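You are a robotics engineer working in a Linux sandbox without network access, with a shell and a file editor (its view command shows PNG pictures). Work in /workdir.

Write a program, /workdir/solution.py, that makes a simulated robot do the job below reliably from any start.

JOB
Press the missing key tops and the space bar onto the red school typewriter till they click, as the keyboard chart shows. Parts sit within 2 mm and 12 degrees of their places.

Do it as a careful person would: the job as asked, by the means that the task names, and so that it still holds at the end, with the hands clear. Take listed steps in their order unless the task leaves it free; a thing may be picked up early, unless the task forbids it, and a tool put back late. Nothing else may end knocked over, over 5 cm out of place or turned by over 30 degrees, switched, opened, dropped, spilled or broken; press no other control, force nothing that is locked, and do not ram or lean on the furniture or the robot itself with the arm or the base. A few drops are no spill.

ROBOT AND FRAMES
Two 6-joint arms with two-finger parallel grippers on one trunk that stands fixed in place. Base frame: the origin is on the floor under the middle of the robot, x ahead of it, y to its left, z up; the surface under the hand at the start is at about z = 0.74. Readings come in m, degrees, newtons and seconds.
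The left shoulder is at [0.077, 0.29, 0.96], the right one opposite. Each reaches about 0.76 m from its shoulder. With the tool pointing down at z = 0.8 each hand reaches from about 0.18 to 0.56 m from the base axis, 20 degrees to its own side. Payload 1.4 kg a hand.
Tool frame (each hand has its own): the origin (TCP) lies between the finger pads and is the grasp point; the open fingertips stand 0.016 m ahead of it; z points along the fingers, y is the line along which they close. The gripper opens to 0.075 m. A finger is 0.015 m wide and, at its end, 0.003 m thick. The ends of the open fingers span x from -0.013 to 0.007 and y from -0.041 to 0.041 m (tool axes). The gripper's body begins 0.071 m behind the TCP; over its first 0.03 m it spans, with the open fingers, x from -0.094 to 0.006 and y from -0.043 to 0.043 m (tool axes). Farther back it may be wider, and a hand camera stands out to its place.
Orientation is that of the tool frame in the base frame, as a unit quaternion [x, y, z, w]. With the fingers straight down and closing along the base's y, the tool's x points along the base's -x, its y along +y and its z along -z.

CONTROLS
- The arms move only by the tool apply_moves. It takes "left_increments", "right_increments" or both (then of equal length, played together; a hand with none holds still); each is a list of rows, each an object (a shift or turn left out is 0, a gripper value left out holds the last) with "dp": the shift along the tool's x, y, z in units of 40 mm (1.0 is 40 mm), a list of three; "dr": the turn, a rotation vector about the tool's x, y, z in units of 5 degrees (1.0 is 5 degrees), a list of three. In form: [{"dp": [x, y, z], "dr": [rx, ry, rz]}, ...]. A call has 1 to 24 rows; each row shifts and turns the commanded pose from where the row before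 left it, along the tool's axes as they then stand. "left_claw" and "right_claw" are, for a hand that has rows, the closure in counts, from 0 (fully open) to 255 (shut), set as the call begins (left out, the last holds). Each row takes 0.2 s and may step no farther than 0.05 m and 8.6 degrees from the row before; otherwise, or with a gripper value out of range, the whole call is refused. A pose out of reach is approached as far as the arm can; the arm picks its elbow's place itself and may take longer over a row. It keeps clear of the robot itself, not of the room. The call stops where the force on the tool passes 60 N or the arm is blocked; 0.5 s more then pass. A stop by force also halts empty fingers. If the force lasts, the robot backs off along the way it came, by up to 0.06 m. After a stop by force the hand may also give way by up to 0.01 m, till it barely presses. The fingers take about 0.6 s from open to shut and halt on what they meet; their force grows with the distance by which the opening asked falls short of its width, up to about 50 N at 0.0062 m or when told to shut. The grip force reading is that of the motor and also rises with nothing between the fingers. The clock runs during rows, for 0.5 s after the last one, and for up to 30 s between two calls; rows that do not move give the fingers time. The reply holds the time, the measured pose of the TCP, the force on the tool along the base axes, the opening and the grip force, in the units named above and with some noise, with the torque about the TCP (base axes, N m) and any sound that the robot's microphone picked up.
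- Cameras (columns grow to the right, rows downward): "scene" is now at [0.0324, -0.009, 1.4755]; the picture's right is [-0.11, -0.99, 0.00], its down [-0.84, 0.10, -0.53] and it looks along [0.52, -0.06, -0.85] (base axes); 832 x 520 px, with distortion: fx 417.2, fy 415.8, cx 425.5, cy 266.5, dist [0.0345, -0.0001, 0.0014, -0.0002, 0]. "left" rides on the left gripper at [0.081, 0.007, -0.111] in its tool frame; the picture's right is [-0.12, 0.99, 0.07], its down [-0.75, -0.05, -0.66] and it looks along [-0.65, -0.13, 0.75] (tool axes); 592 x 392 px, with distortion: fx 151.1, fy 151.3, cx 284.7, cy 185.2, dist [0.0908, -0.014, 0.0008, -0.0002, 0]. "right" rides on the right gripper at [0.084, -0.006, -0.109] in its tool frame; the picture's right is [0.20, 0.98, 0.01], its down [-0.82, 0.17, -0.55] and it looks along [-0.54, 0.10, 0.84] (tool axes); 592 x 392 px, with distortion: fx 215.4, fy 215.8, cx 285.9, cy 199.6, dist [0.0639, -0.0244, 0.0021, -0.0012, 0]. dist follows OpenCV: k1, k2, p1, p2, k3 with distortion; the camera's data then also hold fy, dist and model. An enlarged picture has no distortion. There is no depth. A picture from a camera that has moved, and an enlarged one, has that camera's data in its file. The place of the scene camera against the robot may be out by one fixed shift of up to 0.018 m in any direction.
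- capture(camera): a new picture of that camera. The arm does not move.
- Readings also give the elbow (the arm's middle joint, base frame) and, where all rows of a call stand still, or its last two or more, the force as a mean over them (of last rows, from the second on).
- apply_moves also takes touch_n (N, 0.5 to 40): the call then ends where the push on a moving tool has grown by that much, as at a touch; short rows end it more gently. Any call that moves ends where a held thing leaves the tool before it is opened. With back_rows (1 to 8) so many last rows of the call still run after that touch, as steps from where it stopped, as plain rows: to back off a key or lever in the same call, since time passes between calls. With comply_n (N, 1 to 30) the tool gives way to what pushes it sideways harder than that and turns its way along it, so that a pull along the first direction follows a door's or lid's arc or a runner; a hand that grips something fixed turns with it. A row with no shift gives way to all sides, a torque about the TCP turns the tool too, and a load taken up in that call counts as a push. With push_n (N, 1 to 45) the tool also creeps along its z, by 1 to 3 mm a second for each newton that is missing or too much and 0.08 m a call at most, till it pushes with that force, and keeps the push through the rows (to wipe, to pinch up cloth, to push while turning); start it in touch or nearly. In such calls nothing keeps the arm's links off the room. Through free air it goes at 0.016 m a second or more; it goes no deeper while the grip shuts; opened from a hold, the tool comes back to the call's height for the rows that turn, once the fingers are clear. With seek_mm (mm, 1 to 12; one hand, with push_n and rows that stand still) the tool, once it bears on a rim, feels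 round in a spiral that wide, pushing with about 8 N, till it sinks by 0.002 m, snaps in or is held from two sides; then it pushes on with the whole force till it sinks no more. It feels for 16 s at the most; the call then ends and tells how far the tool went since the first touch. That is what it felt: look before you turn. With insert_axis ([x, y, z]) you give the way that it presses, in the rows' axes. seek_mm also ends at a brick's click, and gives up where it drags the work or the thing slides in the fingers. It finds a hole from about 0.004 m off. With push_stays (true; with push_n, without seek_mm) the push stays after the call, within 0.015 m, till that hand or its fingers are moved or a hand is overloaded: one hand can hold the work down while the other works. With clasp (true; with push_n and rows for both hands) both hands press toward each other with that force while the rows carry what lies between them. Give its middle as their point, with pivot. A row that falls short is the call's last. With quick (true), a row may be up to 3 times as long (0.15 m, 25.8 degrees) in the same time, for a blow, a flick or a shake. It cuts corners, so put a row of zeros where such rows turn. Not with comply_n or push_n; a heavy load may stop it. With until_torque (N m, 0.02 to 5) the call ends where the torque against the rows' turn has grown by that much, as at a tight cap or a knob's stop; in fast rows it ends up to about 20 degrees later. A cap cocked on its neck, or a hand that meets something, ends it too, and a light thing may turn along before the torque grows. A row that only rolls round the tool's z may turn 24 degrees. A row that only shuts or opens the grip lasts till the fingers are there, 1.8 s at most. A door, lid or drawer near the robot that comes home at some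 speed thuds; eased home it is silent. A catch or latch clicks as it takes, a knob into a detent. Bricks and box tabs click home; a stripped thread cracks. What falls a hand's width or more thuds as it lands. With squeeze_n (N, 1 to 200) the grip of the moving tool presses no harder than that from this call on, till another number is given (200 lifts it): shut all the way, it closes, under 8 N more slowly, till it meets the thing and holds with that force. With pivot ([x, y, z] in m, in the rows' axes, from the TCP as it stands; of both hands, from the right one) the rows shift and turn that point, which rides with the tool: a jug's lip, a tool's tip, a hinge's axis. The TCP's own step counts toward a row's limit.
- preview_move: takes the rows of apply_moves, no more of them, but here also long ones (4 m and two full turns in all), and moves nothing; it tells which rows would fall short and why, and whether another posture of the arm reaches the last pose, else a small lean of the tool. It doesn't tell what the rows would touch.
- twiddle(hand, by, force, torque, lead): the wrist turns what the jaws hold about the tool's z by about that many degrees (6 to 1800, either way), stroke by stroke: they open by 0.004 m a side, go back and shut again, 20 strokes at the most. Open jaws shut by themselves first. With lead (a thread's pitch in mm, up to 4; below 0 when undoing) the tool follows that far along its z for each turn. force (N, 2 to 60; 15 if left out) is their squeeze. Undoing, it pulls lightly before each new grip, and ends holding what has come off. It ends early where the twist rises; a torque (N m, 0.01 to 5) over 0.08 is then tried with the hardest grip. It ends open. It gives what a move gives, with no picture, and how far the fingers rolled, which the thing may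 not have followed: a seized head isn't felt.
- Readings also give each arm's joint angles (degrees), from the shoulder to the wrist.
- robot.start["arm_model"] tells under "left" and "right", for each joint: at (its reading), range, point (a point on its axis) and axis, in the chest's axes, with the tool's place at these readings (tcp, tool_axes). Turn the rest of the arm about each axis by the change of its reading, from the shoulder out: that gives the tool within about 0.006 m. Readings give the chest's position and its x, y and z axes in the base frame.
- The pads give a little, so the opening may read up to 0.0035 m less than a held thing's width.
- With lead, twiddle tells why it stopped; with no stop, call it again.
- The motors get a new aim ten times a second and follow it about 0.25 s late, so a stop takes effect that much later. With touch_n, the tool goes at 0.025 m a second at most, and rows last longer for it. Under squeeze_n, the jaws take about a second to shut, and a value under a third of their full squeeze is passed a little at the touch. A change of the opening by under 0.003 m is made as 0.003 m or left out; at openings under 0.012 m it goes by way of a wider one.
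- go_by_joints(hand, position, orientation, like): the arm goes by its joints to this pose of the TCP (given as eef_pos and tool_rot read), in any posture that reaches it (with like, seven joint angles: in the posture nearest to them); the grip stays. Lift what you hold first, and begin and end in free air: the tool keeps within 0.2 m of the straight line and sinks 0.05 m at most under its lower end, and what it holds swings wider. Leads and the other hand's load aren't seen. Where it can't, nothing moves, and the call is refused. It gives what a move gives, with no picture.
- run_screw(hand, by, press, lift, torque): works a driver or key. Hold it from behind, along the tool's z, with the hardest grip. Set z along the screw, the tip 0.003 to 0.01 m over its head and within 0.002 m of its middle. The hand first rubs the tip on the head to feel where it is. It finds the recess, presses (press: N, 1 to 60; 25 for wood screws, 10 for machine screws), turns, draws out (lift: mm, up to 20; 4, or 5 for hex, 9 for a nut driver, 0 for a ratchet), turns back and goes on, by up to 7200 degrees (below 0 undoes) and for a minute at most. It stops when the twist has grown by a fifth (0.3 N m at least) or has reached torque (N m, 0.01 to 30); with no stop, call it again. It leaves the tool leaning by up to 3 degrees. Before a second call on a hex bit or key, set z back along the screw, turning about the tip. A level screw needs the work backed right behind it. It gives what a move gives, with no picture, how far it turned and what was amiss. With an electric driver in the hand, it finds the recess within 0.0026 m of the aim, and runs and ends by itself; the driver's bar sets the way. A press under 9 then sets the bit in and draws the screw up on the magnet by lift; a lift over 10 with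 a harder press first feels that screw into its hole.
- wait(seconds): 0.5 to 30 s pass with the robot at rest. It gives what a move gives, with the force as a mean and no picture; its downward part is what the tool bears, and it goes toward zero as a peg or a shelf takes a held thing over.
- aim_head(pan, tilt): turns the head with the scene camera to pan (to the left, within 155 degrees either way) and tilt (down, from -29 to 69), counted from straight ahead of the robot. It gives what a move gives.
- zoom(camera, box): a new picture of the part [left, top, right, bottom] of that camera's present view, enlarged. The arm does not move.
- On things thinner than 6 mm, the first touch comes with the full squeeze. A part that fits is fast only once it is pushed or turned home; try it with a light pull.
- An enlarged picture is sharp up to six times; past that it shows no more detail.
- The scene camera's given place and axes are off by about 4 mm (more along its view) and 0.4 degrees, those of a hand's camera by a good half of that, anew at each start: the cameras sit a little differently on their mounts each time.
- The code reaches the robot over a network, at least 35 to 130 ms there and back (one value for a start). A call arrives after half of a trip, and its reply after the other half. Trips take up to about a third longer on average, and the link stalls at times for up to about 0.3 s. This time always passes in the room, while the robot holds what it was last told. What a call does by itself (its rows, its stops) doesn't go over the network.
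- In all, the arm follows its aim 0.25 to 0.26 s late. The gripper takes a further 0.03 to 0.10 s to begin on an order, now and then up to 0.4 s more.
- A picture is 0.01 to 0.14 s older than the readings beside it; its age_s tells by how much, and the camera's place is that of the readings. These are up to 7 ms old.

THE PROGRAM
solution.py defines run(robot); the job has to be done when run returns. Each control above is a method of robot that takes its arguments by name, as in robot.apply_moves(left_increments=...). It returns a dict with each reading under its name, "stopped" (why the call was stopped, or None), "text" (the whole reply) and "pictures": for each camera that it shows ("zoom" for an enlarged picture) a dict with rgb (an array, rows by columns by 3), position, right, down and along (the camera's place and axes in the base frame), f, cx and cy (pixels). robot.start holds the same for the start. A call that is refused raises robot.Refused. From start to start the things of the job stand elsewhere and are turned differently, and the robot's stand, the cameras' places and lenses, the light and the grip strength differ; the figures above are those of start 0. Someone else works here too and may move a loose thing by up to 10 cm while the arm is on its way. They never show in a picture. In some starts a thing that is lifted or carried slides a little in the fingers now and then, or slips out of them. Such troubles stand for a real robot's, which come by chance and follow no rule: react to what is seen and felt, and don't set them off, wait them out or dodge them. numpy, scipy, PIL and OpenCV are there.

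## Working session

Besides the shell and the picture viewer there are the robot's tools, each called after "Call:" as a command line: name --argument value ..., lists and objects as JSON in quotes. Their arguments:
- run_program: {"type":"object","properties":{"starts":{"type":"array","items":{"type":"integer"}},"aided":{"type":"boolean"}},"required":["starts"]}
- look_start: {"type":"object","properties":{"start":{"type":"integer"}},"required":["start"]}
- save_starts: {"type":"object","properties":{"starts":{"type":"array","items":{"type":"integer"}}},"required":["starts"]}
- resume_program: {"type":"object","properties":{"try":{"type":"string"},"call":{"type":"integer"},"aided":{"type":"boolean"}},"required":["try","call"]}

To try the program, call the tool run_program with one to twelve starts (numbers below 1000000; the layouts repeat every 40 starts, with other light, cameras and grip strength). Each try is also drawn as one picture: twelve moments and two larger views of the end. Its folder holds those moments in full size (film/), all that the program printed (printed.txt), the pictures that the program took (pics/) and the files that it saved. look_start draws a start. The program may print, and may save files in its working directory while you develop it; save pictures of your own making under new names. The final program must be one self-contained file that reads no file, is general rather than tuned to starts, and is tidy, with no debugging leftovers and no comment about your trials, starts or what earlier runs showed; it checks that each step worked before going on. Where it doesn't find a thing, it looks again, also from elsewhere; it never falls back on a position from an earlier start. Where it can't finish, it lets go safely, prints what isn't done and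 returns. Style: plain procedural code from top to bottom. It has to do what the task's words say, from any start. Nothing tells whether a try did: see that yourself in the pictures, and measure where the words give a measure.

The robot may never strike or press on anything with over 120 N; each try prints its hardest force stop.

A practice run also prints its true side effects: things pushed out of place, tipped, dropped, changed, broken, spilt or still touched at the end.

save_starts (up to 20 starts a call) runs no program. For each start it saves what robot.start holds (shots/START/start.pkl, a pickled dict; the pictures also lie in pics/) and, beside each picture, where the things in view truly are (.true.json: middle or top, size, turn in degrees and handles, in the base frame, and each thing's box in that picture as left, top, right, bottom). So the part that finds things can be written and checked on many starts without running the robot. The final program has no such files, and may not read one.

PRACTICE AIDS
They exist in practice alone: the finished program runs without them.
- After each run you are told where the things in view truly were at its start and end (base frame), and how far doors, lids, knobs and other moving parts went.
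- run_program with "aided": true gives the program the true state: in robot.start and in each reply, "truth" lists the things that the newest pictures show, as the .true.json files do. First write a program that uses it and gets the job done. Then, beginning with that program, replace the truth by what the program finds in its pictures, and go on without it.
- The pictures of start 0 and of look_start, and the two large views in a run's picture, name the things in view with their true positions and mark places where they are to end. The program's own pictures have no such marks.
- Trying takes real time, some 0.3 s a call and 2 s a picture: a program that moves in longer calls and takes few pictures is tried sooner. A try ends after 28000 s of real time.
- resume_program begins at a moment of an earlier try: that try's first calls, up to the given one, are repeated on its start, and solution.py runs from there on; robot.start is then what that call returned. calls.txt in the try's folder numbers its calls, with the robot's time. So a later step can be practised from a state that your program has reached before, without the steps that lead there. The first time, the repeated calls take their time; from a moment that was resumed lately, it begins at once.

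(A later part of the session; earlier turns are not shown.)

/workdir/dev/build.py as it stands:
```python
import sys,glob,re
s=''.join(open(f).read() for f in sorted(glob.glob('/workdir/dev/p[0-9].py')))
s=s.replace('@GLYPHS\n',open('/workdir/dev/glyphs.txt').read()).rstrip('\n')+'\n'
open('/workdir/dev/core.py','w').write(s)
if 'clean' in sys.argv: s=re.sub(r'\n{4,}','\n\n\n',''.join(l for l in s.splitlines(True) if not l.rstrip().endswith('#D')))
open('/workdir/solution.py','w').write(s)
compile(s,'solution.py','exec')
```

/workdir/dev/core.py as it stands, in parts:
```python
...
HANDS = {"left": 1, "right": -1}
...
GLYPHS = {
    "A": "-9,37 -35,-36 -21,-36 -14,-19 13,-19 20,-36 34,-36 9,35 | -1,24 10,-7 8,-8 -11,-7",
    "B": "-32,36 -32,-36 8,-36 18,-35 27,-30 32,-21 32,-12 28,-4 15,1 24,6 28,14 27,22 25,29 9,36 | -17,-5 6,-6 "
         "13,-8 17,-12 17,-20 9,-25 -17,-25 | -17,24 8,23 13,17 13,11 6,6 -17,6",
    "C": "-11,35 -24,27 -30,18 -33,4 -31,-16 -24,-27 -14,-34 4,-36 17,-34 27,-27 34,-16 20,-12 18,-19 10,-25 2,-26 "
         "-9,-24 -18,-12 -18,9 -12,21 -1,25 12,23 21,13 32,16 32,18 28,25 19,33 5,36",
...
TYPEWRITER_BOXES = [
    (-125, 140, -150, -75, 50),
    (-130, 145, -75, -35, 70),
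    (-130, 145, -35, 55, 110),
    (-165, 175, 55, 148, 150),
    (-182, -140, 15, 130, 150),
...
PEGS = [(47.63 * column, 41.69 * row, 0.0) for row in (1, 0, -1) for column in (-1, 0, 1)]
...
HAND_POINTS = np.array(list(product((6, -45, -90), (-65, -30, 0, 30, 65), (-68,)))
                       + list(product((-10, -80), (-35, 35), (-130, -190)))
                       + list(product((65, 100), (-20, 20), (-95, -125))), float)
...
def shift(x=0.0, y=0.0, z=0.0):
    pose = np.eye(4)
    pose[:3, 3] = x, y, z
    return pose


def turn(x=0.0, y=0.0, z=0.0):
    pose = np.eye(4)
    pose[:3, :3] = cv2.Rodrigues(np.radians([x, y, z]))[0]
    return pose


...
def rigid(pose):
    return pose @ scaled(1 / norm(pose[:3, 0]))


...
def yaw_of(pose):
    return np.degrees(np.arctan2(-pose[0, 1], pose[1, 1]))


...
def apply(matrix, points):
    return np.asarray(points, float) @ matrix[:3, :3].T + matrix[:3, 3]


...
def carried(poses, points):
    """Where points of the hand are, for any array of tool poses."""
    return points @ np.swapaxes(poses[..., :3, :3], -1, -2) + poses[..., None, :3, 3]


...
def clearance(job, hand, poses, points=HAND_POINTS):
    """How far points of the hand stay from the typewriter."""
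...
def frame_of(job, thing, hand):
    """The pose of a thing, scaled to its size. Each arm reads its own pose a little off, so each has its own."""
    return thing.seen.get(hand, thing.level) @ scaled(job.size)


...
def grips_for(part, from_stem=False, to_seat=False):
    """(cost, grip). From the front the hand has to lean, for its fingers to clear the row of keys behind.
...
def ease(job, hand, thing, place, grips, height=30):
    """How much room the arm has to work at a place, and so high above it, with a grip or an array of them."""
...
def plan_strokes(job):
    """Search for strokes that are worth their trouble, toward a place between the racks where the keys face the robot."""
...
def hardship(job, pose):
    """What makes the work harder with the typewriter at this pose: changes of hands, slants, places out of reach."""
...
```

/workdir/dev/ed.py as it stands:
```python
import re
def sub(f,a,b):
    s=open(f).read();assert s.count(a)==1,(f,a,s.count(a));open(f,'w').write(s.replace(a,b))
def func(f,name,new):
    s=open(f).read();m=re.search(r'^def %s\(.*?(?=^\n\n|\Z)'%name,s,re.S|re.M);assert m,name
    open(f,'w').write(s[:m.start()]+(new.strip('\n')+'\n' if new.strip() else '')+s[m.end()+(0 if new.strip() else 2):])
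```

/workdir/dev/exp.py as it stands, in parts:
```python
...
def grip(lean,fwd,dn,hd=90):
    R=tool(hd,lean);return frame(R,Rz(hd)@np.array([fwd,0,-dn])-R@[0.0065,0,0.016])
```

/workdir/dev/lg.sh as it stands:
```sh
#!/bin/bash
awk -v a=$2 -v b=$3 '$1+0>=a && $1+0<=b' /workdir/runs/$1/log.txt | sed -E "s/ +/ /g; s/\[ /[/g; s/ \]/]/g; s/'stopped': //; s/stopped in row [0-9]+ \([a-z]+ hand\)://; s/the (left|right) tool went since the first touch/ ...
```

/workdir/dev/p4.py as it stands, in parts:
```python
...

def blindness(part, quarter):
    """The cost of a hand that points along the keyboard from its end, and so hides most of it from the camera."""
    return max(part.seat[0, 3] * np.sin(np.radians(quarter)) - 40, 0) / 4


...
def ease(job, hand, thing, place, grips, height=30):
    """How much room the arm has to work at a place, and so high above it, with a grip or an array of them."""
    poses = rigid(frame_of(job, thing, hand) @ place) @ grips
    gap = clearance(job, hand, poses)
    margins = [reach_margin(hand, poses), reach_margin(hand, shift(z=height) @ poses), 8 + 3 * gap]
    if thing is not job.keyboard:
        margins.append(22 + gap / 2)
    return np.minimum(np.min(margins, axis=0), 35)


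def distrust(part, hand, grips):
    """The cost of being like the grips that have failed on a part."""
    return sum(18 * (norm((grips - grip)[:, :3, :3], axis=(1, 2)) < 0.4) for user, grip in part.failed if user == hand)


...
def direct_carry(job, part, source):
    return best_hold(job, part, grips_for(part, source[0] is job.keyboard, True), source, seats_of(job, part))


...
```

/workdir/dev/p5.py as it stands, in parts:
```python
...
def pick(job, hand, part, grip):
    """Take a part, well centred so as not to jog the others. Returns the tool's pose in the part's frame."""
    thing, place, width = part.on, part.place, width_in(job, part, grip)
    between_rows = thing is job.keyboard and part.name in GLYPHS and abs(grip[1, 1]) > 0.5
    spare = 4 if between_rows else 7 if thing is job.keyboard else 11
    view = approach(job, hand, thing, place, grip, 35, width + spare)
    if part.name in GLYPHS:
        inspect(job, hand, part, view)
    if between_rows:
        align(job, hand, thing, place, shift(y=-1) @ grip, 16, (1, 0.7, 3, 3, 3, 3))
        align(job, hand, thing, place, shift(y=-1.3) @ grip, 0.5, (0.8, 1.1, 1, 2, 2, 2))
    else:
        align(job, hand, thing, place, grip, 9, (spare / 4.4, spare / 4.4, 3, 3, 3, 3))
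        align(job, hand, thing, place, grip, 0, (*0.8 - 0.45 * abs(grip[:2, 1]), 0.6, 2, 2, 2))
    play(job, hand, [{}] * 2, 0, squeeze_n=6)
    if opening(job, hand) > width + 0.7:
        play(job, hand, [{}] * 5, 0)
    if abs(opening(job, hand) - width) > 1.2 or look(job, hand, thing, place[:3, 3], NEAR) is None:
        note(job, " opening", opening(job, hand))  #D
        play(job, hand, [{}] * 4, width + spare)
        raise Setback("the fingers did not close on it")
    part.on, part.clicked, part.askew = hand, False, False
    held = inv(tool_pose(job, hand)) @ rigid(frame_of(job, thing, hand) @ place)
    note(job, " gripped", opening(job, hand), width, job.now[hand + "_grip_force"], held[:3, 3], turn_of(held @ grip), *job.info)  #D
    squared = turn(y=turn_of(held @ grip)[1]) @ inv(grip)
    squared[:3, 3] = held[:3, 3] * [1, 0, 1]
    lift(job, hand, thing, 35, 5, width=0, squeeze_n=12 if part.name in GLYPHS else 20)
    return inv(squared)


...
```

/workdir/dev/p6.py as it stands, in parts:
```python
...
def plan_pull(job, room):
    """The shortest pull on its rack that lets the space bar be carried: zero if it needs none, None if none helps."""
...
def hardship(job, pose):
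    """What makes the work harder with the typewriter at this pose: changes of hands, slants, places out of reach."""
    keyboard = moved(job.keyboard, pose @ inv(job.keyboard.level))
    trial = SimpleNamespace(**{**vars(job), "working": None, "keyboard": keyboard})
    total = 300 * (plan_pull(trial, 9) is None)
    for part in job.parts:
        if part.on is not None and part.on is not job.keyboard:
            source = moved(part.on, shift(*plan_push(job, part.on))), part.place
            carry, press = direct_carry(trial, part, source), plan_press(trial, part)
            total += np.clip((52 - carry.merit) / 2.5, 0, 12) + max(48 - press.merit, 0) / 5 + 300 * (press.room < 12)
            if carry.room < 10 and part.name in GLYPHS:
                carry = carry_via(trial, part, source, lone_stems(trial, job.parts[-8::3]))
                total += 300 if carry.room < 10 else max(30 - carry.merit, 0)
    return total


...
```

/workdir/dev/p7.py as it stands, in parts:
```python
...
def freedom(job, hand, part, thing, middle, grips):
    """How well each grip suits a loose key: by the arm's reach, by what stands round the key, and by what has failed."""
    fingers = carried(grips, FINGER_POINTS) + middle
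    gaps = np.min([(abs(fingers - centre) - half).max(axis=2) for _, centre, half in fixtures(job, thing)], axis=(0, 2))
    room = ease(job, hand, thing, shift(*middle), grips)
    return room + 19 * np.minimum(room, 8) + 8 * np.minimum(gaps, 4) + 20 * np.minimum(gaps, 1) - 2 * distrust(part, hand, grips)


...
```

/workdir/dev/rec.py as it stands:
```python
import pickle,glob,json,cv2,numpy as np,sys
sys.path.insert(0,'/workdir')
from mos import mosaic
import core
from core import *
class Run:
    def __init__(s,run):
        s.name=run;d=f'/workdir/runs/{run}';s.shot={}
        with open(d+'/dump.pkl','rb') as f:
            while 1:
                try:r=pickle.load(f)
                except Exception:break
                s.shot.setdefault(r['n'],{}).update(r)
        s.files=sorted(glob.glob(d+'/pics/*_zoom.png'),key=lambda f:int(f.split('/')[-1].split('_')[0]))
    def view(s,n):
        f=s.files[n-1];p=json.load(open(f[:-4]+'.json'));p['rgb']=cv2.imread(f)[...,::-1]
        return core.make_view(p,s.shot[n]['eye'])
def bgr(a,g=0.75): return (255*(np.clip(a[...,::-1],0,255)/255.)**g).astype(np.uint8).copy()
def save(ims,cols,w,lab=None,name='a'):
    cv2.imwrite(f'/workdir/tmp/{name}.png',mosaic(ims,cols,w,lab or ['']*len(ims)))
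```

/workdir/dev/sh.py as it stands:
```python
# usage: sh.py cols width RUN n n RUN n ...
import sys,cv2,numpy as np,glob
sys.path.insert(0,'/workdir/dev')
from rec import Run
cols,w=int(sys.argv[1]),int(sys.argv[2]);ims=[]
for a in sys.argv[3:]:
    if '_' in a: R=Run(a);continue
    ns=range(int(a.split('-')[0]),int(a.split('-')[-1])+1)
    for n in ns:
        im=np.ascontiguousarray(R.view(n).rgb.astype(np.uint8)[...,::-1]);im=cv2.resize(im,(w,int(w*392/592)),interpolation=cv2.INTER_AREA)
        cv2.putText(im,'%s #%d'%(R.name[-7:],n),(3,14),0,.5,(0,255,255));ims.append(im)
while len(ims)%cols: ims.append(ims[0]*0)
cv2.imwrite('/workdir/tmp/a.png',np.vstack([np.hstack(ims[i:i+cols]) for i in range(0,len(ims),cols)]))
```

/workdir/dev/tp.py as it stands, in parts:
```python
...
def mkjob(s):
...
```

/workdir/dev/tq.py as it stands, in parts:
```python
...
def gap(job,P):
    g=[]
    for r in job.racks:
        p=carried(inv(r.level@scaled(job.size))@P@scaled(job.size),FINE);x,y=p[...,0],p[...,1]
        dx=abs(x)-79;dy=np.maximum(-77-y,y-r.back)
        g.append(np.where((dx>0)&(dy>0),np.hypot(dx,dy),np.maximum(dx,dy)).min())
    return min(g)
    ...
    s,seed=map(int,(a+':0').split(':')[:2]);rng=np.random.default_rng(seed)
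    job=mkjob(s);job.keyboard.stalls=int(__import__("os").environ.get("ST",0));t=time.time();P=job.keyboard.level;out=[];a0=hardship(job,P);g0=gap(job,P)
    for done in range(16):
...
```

```bash
cd /workdir; dev/lg.sh 049_start299 1212 1250 170 | head -24; echo; grep -E "STROKES|handle|limit at|slid" runs/049_start313/log.txt | sed -E "s/ +/ /g; s/\[ /[/g; s/ \]/]/g; s/'left'/L/g; s/'right'/R/g; s/.*limit at ([0-9]+).*/  stop \1/; s/(at handle \[[^]]*\] [-0-9.]+).*/\1/" | cut -c1-170 | head -20
```

```text
1212.1 inspect #451 0.97 [0.03 0.02 0.] 0.01
1212.1 SEATED L True
1212.1 PART K left 25.92 0.0 28.0 [46.87 -86.35] 220.0
1219.1 approach 35 #452 (3, 3, 49, 49, 0.15) [-2.0, 3.6, 5.2]
1219.1 inspect #452 0.96 [-0.15 -0.14 0.] -0.11
1221.0 align 9 [-0.7 1.59 6.28] [0.3 -0.15 -0.65] #453 (3, 3, 48, 49, 0.14) [0.3, -0.2, -2.1] m1 a0
1221.0 blocked [-11.5, 4.8, 13.3]
1221.0 SETBACK the hand could not be brought to its place
1223.2 PART K left 25.28 0.0 28.0 [46.87 -86.35] 220.25
1224.4 approach 35 #454 (3, 3, 48, 48, 0.14) [-0.1, 0.0, 1.7]
1224.4 inspect #454 0.97 [-0.18 -0.1 0.] -0.09
1226.3 align 9 [-0.84 0.88 5.44] [0.52 0.23 0.08] #455 (3, 3, 49, 50, 0.14) [0.1, -0.0, -1.2] m1 a0
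1226.3 blocked [-9.5, 4.3, 9.5]
1226.3 SETBACK the hand could not be brought to its place
1228.5 PART K left 25.21 0.0 28.0 [46.87 -86.35] 220.39
1229.5 approach 35 #456 (3, 3, 48, 48, 0.14) [-0.8, 0.4, 0.9]
1229.5 inspect #456 0.98 [-0.18 -0.13 0.] -0.12
1231.4 align 9 [-0.45 0.97 6.11] [0.05 -0.21 -0.47] #457 (3, 3, 49, 49, 0.14) [0.9, -0.4, -1.3] m1 a0
1231.4 blocked [-9.5, 3.9, 12.5]
1231.4 SETBACK the hand could not be brought to its place
1233.7 PART K left 25.18 0.0 28.0 [46.87 -86.35] 220.54
1234.7 approach 35 #458 (3, 3, 48, 48, 0.14) [-0.6, 0.0, 1.3]
1234.7 inspect #458 0.97 [-0.18 -0.08 0.] -0.08
1236.6 align 9 [-0.1 0.4 5.41] [0.3 -0.29 0.01] #459 (3, 3, 48, 49, 0.14) [0.5, -0.1, -1.0] m1 a0

 83.5 STROKES [607.26 39.37 736.56] 104.37 [(L, 7, 29), (L, 9, 28), (L, 6, 25), (R, 10, 39), (L, 6, 25)] 292.38 33.94
 115.4 at handle [167.55 87.5 108.25] 40.0
 137.6 slid [552.31 33.79 737.14] 133.05 #102 (22, 22, 0, 0, 0.22) [-0.5, -1.2, 1.5] ([0.554, 0.028, 0.809], 131.0)
 137.6 STROKES [552.31 33.79 737.14] 133.05 [(L, 3, 9), (L, 2, 4), (L, 10, 42), (R, 10, 35), (R, 7, 29)] 246.38 48.39
 161.9 at handle [14.55 -139.5 29.25] 40.0
 179.9 slid [511.04 27. 738.03] 142.76 #113 (20, 20, 0, 0, 0.3) [1.6, -7.6, -2.4] ([0.514, 0.023, 0.809], 141.0)
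 179.9 STROKES [511.04 27. 738.03] 142.76 [(L, 4, 9), (L, 8, 34), (R, 10, 39), (L, 5, 21)] 250.34 61.7
 204.4 at handle [14.55 -139.5 29.25] 40.0
 224.8 slid [456.95 -14.99 738.49] 152.74 #124 (22, 22, 0, 0, 0.17) [-2.2, -6.8, -2.1] ([0.459, -0.017, 0.809], 151.0)
 224.8 STROKES [456.95 -14.99 738.49] 152.74 [(L, 8, 33), (R, 10, 27), (R, 8, 33)] 171.06 74.57
 248.4 at handle [12.02 -139.5 31.12] 20.0
 271.7 slid [374.11 -28.95 738.3] -175.82 #135 (24, 24, 0, 0, 0.08) [-6.2, -6.4, -1.5] ([0.375, -0.027, 0.809], -178.0)
 271.7 STROKES [374.11 -28.95 738.3] -175.82 [] 138.13 86.35
```

```bash
cd /workdir; grep "PART K" runs/049_start299/log.txt | awk '{print $4,$5,$6,$7,$8,$9}' | tr '\n' ';'; echo; dev/lg.sh 049_start313 1712 1745 150; dev/lg.sh 049_start313 949 1000 150 | grep -v align;  python3 dev/sh.py 3 520 049_start299 452 453; cp tmp/a.png tmp/b.png; python3 dev/sh.py 3 520 049_start313 393 398 400 403 773 778
```

```text
left 25.92 0.0 28.0 [ 46.87;left 25.28 0.0 28.0 [ 46.87;left 25.21 0.0 28.0 [ 46.87;left 25.18 0.0 28.0 [ 46.87;left 25.22 0.0 28.0 [ 46.87;left 25.32 0.0 28.0 [ 46.87;left 25.08 0.0 28.0 [ 46.87;left 25.25 0.0 28.0 [ 46.87;left 25.13 0.0 28.0 [ 46.87;left 25.2 0.0 28.0 [ 46.87;left 25.38 0.0 28.0 [ 46.87;left 25.17 0.0 28.0 [ 46.87;left 25.2 0.0 28.0 [ 46.87;left 25.25 0.0 28.0 [ 46.87;left 25.24 0.0 28.0 [ 46.87;left 25.31 0.0 28.0 [ 46.87;left 25.35 0.0 28.0 [ 46.87;left 25.04 0.0 28.0 [ 46.87;
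1712.5 inspect #772 0.96 [0.06 0.01 0.] 0.01
1712.5 SEATED F True
1712.5 PART D left 35.0 90.0 10.0 [-43.78 -86.35] 135.4
1720.4 approach 35 #773 (8, 9, 58, 58, 0.15) [-5.0, 5.1, -0.2]
1720.4 inspect #773 0.78 [-0.04 0.08 0.] 0.06
1722.3 align 9 [0.76 0.34 0.3] [0.26 -0.61 0.38] #774 (9, 9, 52, 53, 0.15) [1.9, -0.8, -0.4] m1 a0
1723.7 align 0 [0.7 0.41 0.79] [-0.38 -0.08 0.36] #775 (9, 9, 50, 51, 0.15) [-0.3, -0.3, 0.0] m1 a0
1725.1 align 0 [-1.49 0.24 -1.22] [0.02 0.22 -0.29] #776 (9, 9, 50, 50, 0.15) [-0.2, -0.2, 0.1] m1 a1
1726.5 align 0 [0.63 0.04 0.42] [-0.04 0.25 0.14] #777 (9, 9, 50, 50, 0.15) [0.1, 0.2, 0.0] m1 a2
1728.4 gripped 12.6 12.88 8.1 [1.42 0.03 11.78] [-0.04 0.2 0.17] #778 (9, 9, 53, 53, 0.15) [0.2, 0.0, 0.3]
1733.7 ! {' the held thing left the tool; ', 'heard': 'thud'}
1733.7 SETBACK it slipped from the fingers
1735.8 ! {'heard': 'thud'}
1735.8 FETCH D [384.1 94.7 857.8]
1739.4 LOST #780 (0, 0, 30, 30, 3.59) None
1741.6 LOST #783 (0, 0, 33, 33, 20.71) None
1743.9 seek #787 0.05 [-93.22 -105.76 38.37] [458.8 79.58 775.5] ([0.076, 0.144, 0.053], 50.0, 90)
1743.9 SETBACK it fell and was not found
1743.9 FETCH D [384.1 94.7 857.8]
 949.9 inspect #392 0.96 [-0.03 0.01 0.] 0.01
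 949.9 SEATED J True
 949.9 PART H right 35.0 90.0 5.0 [10.61 -86.35] 102.67
 959.7 approach 35 #393 (3, 3, 44, 45, 0.15) [4.7, 4.9, 5.7]
 959.7 inspect #393 0.83 [-0.05 -0.12 0.] 0.09
 967.5 gripped 12.9 12.88 9.4 [2.83 -0.15 10.46] [0.12 -0.07 -0.46] #398 (0, 0, 43, 44, 0.55) [0.6, 0.1, 0.2]
 974.2 approach 45 #399 (17, 17, 0, 0, 0.08) [-4.9, -3.7, -1.6]
 974.2 held #400 12.9 9.6 0.76 [-1.78 0.16 0.]
 980.7 held #405 12.9 9.1 0.81 [-0.04 0.33 0.]
 982.2 lower 0 [-0.2 0.57 7.26] [0.05 -0.01 -0.04] [-0.3, -1.2, 6.6] #406 (15, 15, 0, 0, 0.06) [1.1, -0.2, -1.2]
 983.4 lower 0 [-1.22 -0.22 3.5] [-0.08 -0.11 -0.01] [-0.1, -1.1, 8.6] #407 (15, 15, 0, 0, 0.06) [0.8, -0.3, -0.3]
 988.7 held #411 13.0 10.0 0.58 [-3.47 0.06 0.]
 990.6 lower 0 [-1.43 -0.23 7.43] [-0.25 0.13 0.18] [3.2, 2.0, 9.7] #412 (15, 15, 0, 0, 0.06) [1.6, 0.4, -1.2]
 991.9 lower 0 [-1.5 -0.33 7.02] [-0.25 0.16 -0.02] [1.9, 1.7, 15.0] #413 (15, 15, 0, 0, 0.06) [1.0, -0.4, -1.3]
 997.2 held #417 13.0 10.2 0.39 [-0.72 0.22 0.]
 997.2 SETBACK it has turned in the fingers
 999.5 FETCH H [47.63 -41.69 0.]
```

View /workdir/tmp/a.png

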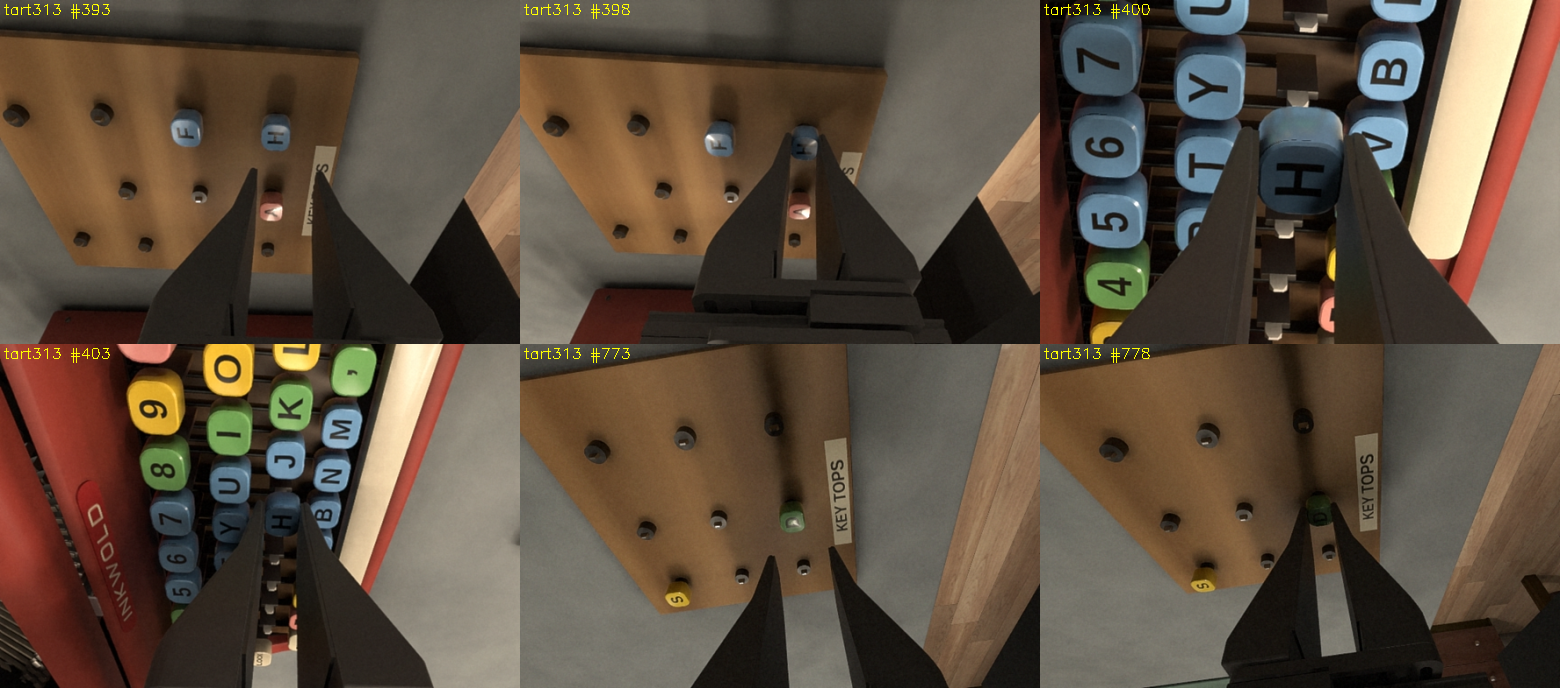

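```bash
cd /workdir; python3 - <<'E'
import glob,re
n=0;g=0
for f in sorted(glob.glob('runs/0[3-9]*/log.txt')):
    L=open(f).read().split('\n');k=sum(' gripped' in l for l in L);g+=k;n+=k>10
    for i,l in enumerate(L):
        if 'slipped from' in l:
            j=i
            while j>0 and not re.search(r' (gripped|pinched)',L[j]): j-=1
            if 'pinched' in L[j]: continue
            p=j
            while p>0 and 'PART' not in L[p]: p-=1
            fe=next((x for x in L[i:i+4] if 'FETCH' in x),'')
            se=next((x for x in L[i:i+12] if 'seek' in x),'')
            print(f[5:-8],' '.join(L[p].split()[2:7]),'dt %.1f'%(float(l.split()[0])-float(L[j].split()[0])),'|',L[i-2].split()[1] if i-2>=j else '',re.sub(' +',' ',fe[fe.find('['):]),re.sub(' +',' ',se[se.rfind('(['):]) if '([' in se else '')
print(n,g)
E
```

```text
036_start43 space bar right 14.14 90.0 dt 4.6 | gripped  
036_start43 SHIFT right 28.52 90.0 30.0 dt 6.5 | gripped [449.9 -0.2 851.9] 
036_start43 J right 25.09 90.0 35.0 dt 4.8 | gripped [455.6 -80. 886.4] ([0.368, -0.137, 0.739], -44.0, 90)
037_start117 F right 35.0 0.0 28.0 dt 4.7 | gripped [382.8 -76.2 883. ] ([0.093, -0.064, 0.146], 144.0, 90)
046_start137 X left 35.0 -90.0 10.0 dt 19.0 | released  
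046_start177 X left 35.0 -90.0 10.0 dt 16.2 | released  
046_start97 X left 35.0 -90.0 10.0 dt 16.6 | released  
047_start177 S left 35.0 0.0 24.0 dt 4.6 | gripped [160.3 498.8 933. ] ([0.077, 0.455, 0.743], -27.0, 90)
048_start97 S left 35.0 0.0 28.0 dt 6.5 | gripped [ 43.5 689.2 840.8] ([0.113, 0.575, 0.743], 88.0, 90)
049_start219 SHIFT right 35.0 0.0 28.0 dt 4.1 | gripped [ 418.1 -288. 827.6] 
049_start283 V left 35.0 0.0 28.0 dt 5.7 | gripped [355.6 80.4 834.1] 
049_start313 D left 35.0 90.0 10.0 dt 5.3 | gripped [384.1 94.7 857.8] ([0.076, 0.144, 0.053], 50.0, 90)
100 2091
```

```bash
cd /workdir; python3 - <<'E'
import pickle,numpy as np,sys
sys.path.insert(0,'/workdir/dev')
from core import *
f=open('/workdir/runs/049_start299/dump.pkl','rb');D={};P={}
try:
    while 1:
        d=pickle.load(f)
        if 'tool' in d: D[d['n']]=d
        elif 'prior' in d: P[d['n']]=d
except EOFError: pass
kb=P[451]['pose'];t=D[453]['tool'];print(D[451]['hand'],D[453]['hand'])
p=carried(inv(kb)@t,HAND_POINTS)
g=np.array([np.max([l-p[:,0],p[:,0]-r,fr-p[:,1],p[:,1]-b,p[:,2]-top],axis=0) for l,r,fr,b,top in TYPEWRITER_BOXES])
for i in np.argsort(g.min(0))[:6]: print(HAND_POINTS[i],p[i],g[:,i].argmin(),g[:,i].min())
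# by truth
tr={x['name']:x for x in D[453]['truth']}
print([(k,v['centre'],v['yaw']) for k,v in tr.items() if 'type' in k or ' k key' in k])
rk=P[453]['pose'];print(apply(rk,PEGS[2]),rk[:3,2],kb[:3,3],kb[:3,2],yaw_of(kb),yaw_of(rk))
print(apply(inv(kb),t[:3,3]))
E
```

```text
right left
[-90.   0. -68.] [-189.62   10.91  161.07] 4 11.066823005753008
[-90. -30. -68.] [-160.57    2.41  160.07] 4 12.59210328058899
[-90. -65. -68.] [-126.67   -7.52  158.91] 4 22.515733867310974
[-45. -65. -68.] [-138.27  -44.36  134.98] 2 24.979289479544008
[-90.  30. -68.] [-218.68   19.42  162.06] 4 36.68016438998066
[  6. -65. -68.] [-151.43  -86.11  107.86] 1 37.85964985327513
[('red school typewriter', [0.488, -0.049, 0.818], -87.0), ('letter k key top', [0.463, 0.139, 0.764], -102.0)]
[462.95 137.51 769.16] [-0.01 -0.03  0.99] [488.44 -63.4  738.51] [ 0.05 -0.01  0.99] -88.94889783088136 -104.73816595180665
[-204.51  -27.51   54.88]
```

View /workdir/tmp/b.png

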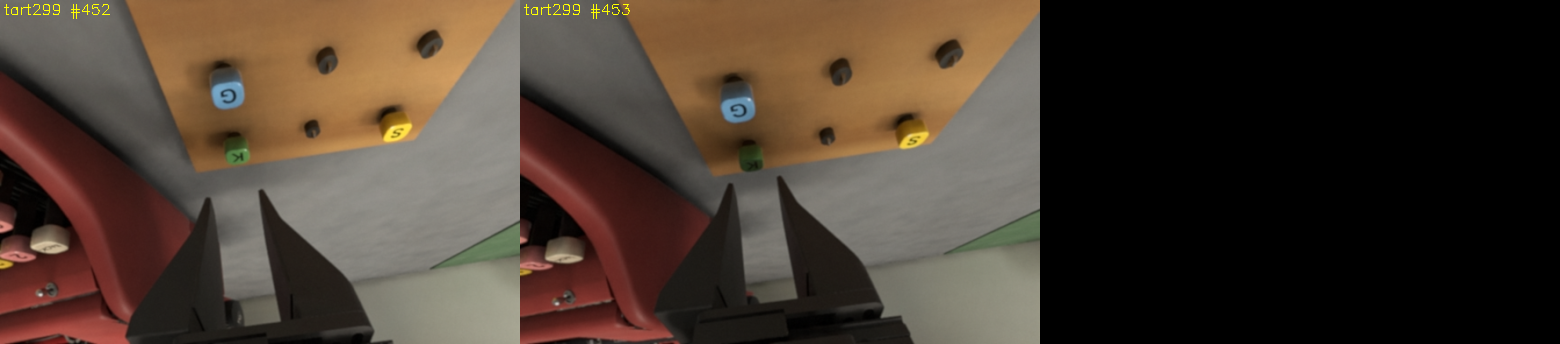

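```bash
cd /workdir/dev; python3 - <<'E'
from tp import *
job=mkjob(19);job.keyboard.level=shift(488,-49,740)@turn(z=-87)@shift(-5)
print(hardship(job,job.keyboard.level))
K=next(p for p in job.parts if p.name=='K')
for h in HANDS:
  for c,g in grips_for(K,False,True):
    a=ease(job,h,K.on,K.place,g);b=ease(job,h,job.keyboard,K.seat,g)
    if a>-20: print(h,round(c),round(yaw_of(g)-90),round(np.degrees(np.arcsin(-g[2,0]))),round(a),round(b),'gap',clearance(job,h,rigid(frame_of(job,K.on,h)@K.place)@g).round())
E
```

```text
16.47677524504724
left 21 90 15 -9 -50 gap -6.0
left 23 90 20 -10 -53 gap -6.0
left 21 -90 0 -16 -36 gap -8.0
left 20 -90 5 4 -19 gap -1.0
left 18 -90 10 14 -2 gap 2.0
left 20 -90 15 -8 15 gap -5.0
left 26 -90 35 -6 18 gap -5.0
left 3 0 24 -18 35 gap -9.0
left 0 0 28 -8 35 gap -5.0
left 3 0 32 1 35 gap -2.0
left 6 0 36 19 35 gap 4.0
left 10 0 40 28 35 gap 12.0
right 6 0 36 -13 35 gap 4.0
right 10 0 40 -6 35 gap 12.0
```

```bash
cd /workdir/dev; cat > th0.py <<'E'
from tp import *
o=[]
for s in range(40):
    try: job=mkjob(s)
    except Exception as e: continue
    side=sum(abs(direct_carry(job,p,(p.on,p.place)).grip[1,1])>.5 for p in job.parts[1:-1])
    o.append('%d:%d/%d'%(s,hardship(job,job.keyboard.level),side))
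print(*o)
job=mkjob(33);print(hardship(job,shift(374,-29,738)@turn(z=-176)))
E
python3 th0.py; python3 - <<'EOF'
from ed import *
sub('p4.py','margins.append(22 + gap / 2)','margins.append(10 + gap)')
sub('p4.py','''    return sum(18 * (norm((grips - grip)[:, :3, :3], axis=(1, 2)) < 0.4) for user, grip in part.failed if user == hand)''',
'''    unlike = [norm((grips - grip)[:, :3, :3], axis=(1, 2)) for user, grip in part.failed if user == hand]
    return np.maximum(20 - 40 * np.array(unlike), 0).sum(axis=0)''')
sub('p7.py','- 2 * distrust(part, hand, grips)','- 3 * distrust(part, hand, grips)')
sub('p4.py','''def blindness(part, quarter):''','''def sideways(grip):
    return abs(grip[1, 1]) > 0.5


def blindness(part, quarter):''')
sub('p5.py','part.name in GLYPHS and abs(grip[1, 1]) > 0.5','part.name in GLYPHS and sideways(grip)')
sub('p6.py','''            total += np.clip((52 - carry.merit) / 2.5, 0, 12) + max(48 - press.merit, 0) / 5 + 300 * (press.room < 12)
''','''            total += np.clip((52 - carry.merit) / 2.5, 0, 12) + 6 * (sideways(carry.grip) and 0 < part.rank < 18)
            total += max(48 - press.merit, 0) / 5 + 300 * (press.room < 12)
''')
EOF
python3 build.py; python3 th0.py
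```

```text
0:0/0 1:19/2 2:13/0 3:3908/10 4:338/1 5:4/0 6:6/2 7:9/2 8:1375/0 9:19/0 10:52/0 11:3/1 12:9/0 13:15/0 14:157/7 15:52/1 16:9902/10 17:2843/13 18:21/0 19:13819/17 20:119/0 21:81/4 22:20/0 23:137/0 24:2808/2 25:13/0 26:3/0 27:9232/15 28:91/0 29:103/0 30:389/0 31:10/1 32:67/4 33:13231/17 34:81/6 35:7/2 36:7/2 37:9217/13 38:5/0 39:10/0
63.52787716770594
0:0/0 1:32/2 2:16/0 3:3968/10 4:344/1 5:4/0 6:18/2 7:21/2 8:1375/0 9:19/0 10:52/0 11:9/1 12:9/0 13:15/0 14:217/7 15:58/1 16:9962/10 17:2891/13 18:21/0 19:13921/17 20:119/0 21:105/4 22:21/0 23:137/0 24:2820/2 25:13/0 26:3/0 27:9322/15 28:91/0 29:103/0 30:389/0 31:16/1 32:91/4 33:13333/17 34:117/6 35:19/2 36:19/2 37:9295/13 38:5/0 39:12/0
132.0085351149266
```

```bash
cd /workdir/dev; sed -i 's/job.keyboard.stalls=int(__import__("os").environ.get("ST",0));//' tq.py; (python3 tq.py 34 32 4 21 33 33:2 33:3 > /tmp/q0 &  python3 - > /tmp/q3 <<'E'
import sys
sys.argv=['x']
from tq import *
job=mkjob(33);P=job.keyboard.level=shift(374,-29,738)@turn(z=-176)
for i in range(8):
    st=plan_strokes(job)
    if not st: break
    h,g,_,gl=st[0];G=gap(job,P@gl);P=job.keyboard.level=P@gl[-1]
    print(h,g[0,3],len(gl),len(st),G,P[:2,3],yaw_of(P)+90,plan_strokes.info)
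print(hardship(job,P))
E
python3 tq.py 19 17 14 >> /tmp/q3; wait); cat /tmp/q0 /tmp/q3
```

```text
34 118 gap 23 rF4/5:28(529,5,78) rL2/4:24(552,3,71) lF4/3:26(538,53,56) lF2/2:22(517,56,48) lL8/1:21(577,65,15) => (577,65,15) 11 34s
32 92 gap 43 lF5/1:27(545,-15,1) => (545,-15,1) 16 9s
4 345 gap 32 rF4/1:42(465,-100,1) => (465,-100,1) 43 23s
21 106 gap 54 rF4/2:44(665,-13,0) rF4/1:44(585,-14,0) => (585,-14,0) 18 14s
33 13333 gap 75 lR9/5:79(539,9,229) lF7/4:40(451,-47,251) lF7/3:42(385,-33,-78) rR10/2:30(490,14,-44) lF6/1:43(481,-45,-19) => (481,-45,-19) 49 82s
33:2 13333 gap 75 lR1/5:79(612,34,200) lR9/5:51(509,23,234) lF2/4:42(481,-1,236) lF8/4:19(392,-46,267) lF2/3:66(378,-12,-84) rR10/2:47(487,22,-52) rF7/1:42(486,-68,-29) => (486,-68,-29) 56 107s
33:3 13333 gap 75 lR2/5:79(593,34,200) lR8/5:47(511,26,228) lF2/4:58(538,58,227) lF2/4:43(552,88,234) lR10/3:60(654,46,269) lF10/2:84(577,-20,-49) rF7/1:49(477,-27,-24) => (477,-27,-24) 50 105s
right 166.36602540378445 10 2 53.62332941631412 [509.12  35.94] -58.50756353186574 178.7515552292822
right 13.366025403784437 9 1 50.05793719888062 [482.45 -49.83] -21.120145804304286 122.40630975673562
48.78648821170109
19 13922 gap 89 rL5/8:48(636,-82,168) rL6/7:41(582,-70,144) rL5/6:30(593,-28,124) rF6/5:47(618,-131,110) lL10/4:54(647,-61,68) rF9/3:43(556,-47,31) lL5/2:55(586,-97,13) rF5/1:49(512,-74,-1) => (512,-74,-1) 26 102s
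17 2891 gap 51 lF5/1:39(311,445,103) => (311,445,103) 6 3s
14 217 gap 22 lF4/4:29(488,88,257) rR9/3:33(593,87,-71) rR5/5:37(621,68,-50) lF4/3:44(591,43,-33) lF5/2:33(502,64,-23) lF2/1:29(493,47,-14) => (493,47,-14) 15 68s
```

```bash
cd /workdir/dev; python3 - <<'EOF'
from ed import *
sub('p6.py','''            total += np.clip((52 - carry.merit) / 2.5, 0, 12) + 6 * (sideways(carry.grip) and 0 < part.rank < 18)
            total += max(48 - press.merit, 0) / 5 + 300 * (press.room < 12)
''','''            total += np.clip((52 - carry.merit) / 2.5, 0, 12) + max(48 - press.merit, 0) / 5 + 300 * (press.room < 12)
            side_grips += sideways(carry.grip)
''')
sub('p6.py','''    total = 300 * (plan_pull(trial, 9) is None)
''','''    total, side_grips = 300 * (plan_pull(trial, 9) is None), 0
''')
sub('p6.py','''max(30 - carry.merit, 0)
    return total
''','''max(30 - carry.merit, 0)
    return total + 12 * max(side_grips - 8, 0)
''')
EOF
python3 build.py; python3 th0.py; python3 build.py clean; cd ..; wc solution.py; awk 'length>120' solution.py | grep -v '^    "' | wc -l; python3 - <<'E'
import ast,re
src=open('/workdir/solution.py').read();t=ast.parse(src)
names=[]
for n in t.body:
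    if isinstance(n,(ast.FunctionDef,ast.ClassDef)): names.append(n.name)
    elif isinstance(n,ast.Assign):
        for g in n.targets:
            names+=[x.id for x in ast.walk(g) if isinstance(x,ast.Name)]
    elif isinstance(n,(ast.Import,ast.ImportFrom)): names+=[a.asname or a.name for a in n.names]
for n in names:
    if len(re.findall(r'\b%s\b'%n,src))<2: print('unused',n)
for f in t.body:
    if isinstance(f,ast.FunctionDef):
        st={x.id for x in ast.walk(f) if isinstance(x,ast.Name) and isinstance(x.ctx,ast.Store)}|{a.arg for a in f.args.args}
        ld={x.id for x in ast.walk(f) if isinstance(x,ast.Name) and isinstance(x.ctx,ast.Load)}
        u=st-ld-{'_'}
        if u: print(f.name,u)
        sh=st&set(names)
        if sh: print('shadow',f.name,sh)
E
sed -n 18,32p solution.py | cut -c1-160
```

```text
0:0/0 1:20/2 2:16/0 3:3944/10 4:338/1 5:4/0 6:6/2 7:9/2 8:1375/0 9:19/0 10:52/0 11:3/1 12:9/0 13:15/0 14:175/7 15:52/1 16:9950/10 17:2867/13 18:21/0 19:13951/17 20:119/0 21:81/4 22:21/0 23:137/0 24:2808/2 25:13/0 26:3/0 27:9328/15 28:91/0 29:103/0 30:389/0 31:10/1 32:67/4 33:13363/17 34:81/6 35:7/2 36:7/2 37:9301/13 38:5/0 39:12/0
126.00853511492657
 1765 12258 90824 solution.py
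11
shadow outline_clues {'line'}
shadow align {'attempt'}
shadow touch_middle {'attempt'}

HANDS = {"left": 1, "right": -1}

# Outlines of the lettering, in tenths of a millimetre from the middle of a key.
GLYPHS = {
    "A": "-9,37 -35,-36 -21,-36 -14,-19 13,-19 20,-36 34,-36 9,35 | -1,24 10,-7 8,-8 -11,-7",
    "B": "-32,36 -32,-36 8,-36 18,-35 27,-30 32,-21 32,-12 28,-4 15,1 24,6 28,14 27,22 25,29 9,36 | -17,-5 6,-6 "
         "13,-8 17,-12 17,-20 9,-25 -17,-25 | -17,24 8,23 13,17 13,11 6,6 -17,6",
    "C": "-11,35 -24,27 -30,18 -33,4 -31,-16 -24,-27 -14,-34 4,-36 17,-34 27,-27 34,-16 20,-12 18,-19 10,-25 2,-26 "
         "-9,-24 -18,-12 -18,9 -12,21 -1,25 12,23 21,13 32,16 32,18 28,25 19,33 5,36",
    "D": "-30,36 -30,-36 5,-36 22,-29 29,-19 33,-7 33,8 28,22 20,31 6,36 | -15,24 5,24 15,17 18,5 18,-6 15,-16 8,-22 -2,-24 -15,-24",
    "E": "-29,36 -29,-36 29,-36 29,-24 -14,-24 -14,-5 24,-5 24,6 -14,6 -14,24 27,24 27,36",
    "F": "27,36 -27,36 -26,-36 -12,-36 -12,-11 25,-10 25,1 -12,1 -12,23 -12,23 26,24",
    "G": "11,35 -4,36 -17,33 -27,26 -34,15 -35,-1 -33,-17 -23,-29 -10,-35 12,-34 23,-30 32,-23 31,-2 32,0 2,0 "
         "2,-10 17,-9 21,-13 17,-22 6,-26 -12,-24 -18,-18 -22,-10 -22,11 -13,24 1,26 12,23 18,15 30,18 28,23 24,28",
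```

```bash
cd /workdir; awk 'length>120 {print NR": "length": "$0}' solution.py | cut -c1-170; cat dev/build.py; grep -n "attempt" dev/p5.py | cut -c1-120; grep -n "\bline\b" dev/p1.py
```

```text
28: 133:     "D": "-30,36 -30,-36 5,-36 22,-29 29,-19 33,-7 33,8 28,22 20,31 6,36 | -15,24 5,24 15,17 18,5 18,-6 15,-16 8,-22 -2,-24 -15,-24",
142: 123: # Where to take it, by the front rim or by either knob of its roller, with which opening, and with which leans of the hand.
161: 134: FINGER_POINTS = np.array([(x, side * y, z) for z, back, y in ((15, -8, 11), (8, -12, 12), (0, -16, 13), (-8, -20, 14), (-16, -25, 15))
536: 122:     """Poses along the straight way, raised, drawn in and leaned wherever the typewriter or the arm's reach ask for it."""
758: 121:         for ahead, aside in ((10, 40), (170, 50), (170, -200), (310, -170), (20, -190), (-80, 30), (0, 190), (-90, -90)):
854: 121:     """(cost, pose of the shut fingers). The wrist is soft: at a lean far from 13, a press shoves the typewriter away."""
969: 122:     """Come down on a place by stages, correcting the way wherever the thing's marks are in view, till something bears."""
1096: 122:     The camera cannot tell how the part has shifted along the line of sight, so that is where the hand feels for the stem.
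1164: 121:             part.on, part.place = (keyboard, part.seat @ shift(z=height)) if height > 0 else (None, tool_pose(job, hand))
1238: 122:     """Search for strokes that are worth their trouble, toward a place between the racks where the keys face the robot."""
1391: 121:     """How well a peg suits for sliding its rack: the farther ahead of the middle, and the less beside it, the better."""
1451: 122:         others.append(((0, (BOARD_FRONT + thing.back) / 2, BOARD_TOP - 3), (2 * BOARD_SIDE, thing.back - BOARD_FRONT, 5)))
1478: 125:     """Look for a key from three sides, round the point aim. Returns the nearest thing, and the key's middle in its frame."""
1494: 121:         points = np.stack(np.meshgrid(aim[0] + offsets, aim[1] + offsets, heights), axis=-1).reshape(len(offsets), -1, 3)
1509: 121:     """How well each grip suits a loose key: by the arm's reach, by what stands round the key, and by what has failed."""
1513: 129:     return room + 19 * np.minimum(room, 8) + 8 * np.minimum(gaps, 4) + 20 * np.minimum(gaps, 1) - 3 * distrust(part, hand, grips)
1594: 121:     """How to take a lying key, and how to put it down in a cell, so that it lands aright or is next easiest to right."""
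1616: 122:     hand = part.on or max(HANDS, key=lambda hand: 120 * (hand == part.hand) - norm(part.place[:3, 3] - shoulder_of(hand)))
1624: 123:     cells = [(rack, np.array([x, y, BOARD_TOP + 7.5])) for rack in job.racks for x in (-23.8, 23.8) for y in (-20.8, 20.8)]
1718: 126:     handle = slide and part.on is slide[0] and np.allclose(part.place[:3, 3], max(PEGS, key=lambda peg: lead_of(peg, *slide)))
import sys,glob,re
s=''.join(open(f).read() for f in sorted(glob.glob('/workdir/dev/p[0-9].py')))
s=s.replace('@GLYPHS\n',open('/workdir/dev/glyphs.txt').read()).rstrip('\n')+'\n'
open('/workdir/dev/core.py','w').write(s)
if 'clean' in sys.argv: s=re.sub(r'\n{4,}','\n\n\n',''.join(l for l in s.splitlines(True) if not l.rstrip().endswith('#D')))
open('/workdir/solution.py','w').write(s)
compile(s,'solution.py','exec')
54:    for attempt in range(10):
61:        note(job, " align", height, off[:3, 3], turn_of(off), *job.info, "m1 a%d" % attempt)  #D
62:        if (abs(np.append(off[:3, 3], turn_of(off))) < np.array(tolerance) * (1 + attempt / 8)).all():
208:    for attempt in range(4):
215:        if part.clicked or norm(off[:2]) < (1.5 if off[2] < 2.5 else 0.9) + attempt / 3:
99:            line = project(matrix, point) + np.outer(np.arange(-span, span + 1), outward)
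100:            line = line[inside(view, line)]
101:            if len(line) < span + 4:
103:            band = (line + np.outer([-2, 0, 2], along)[:, None]).astype(np.float32)
109:                clues.append((point, line[k + 2] + fraction * outward, 0.5 * np.outer(outward, outward)))
```

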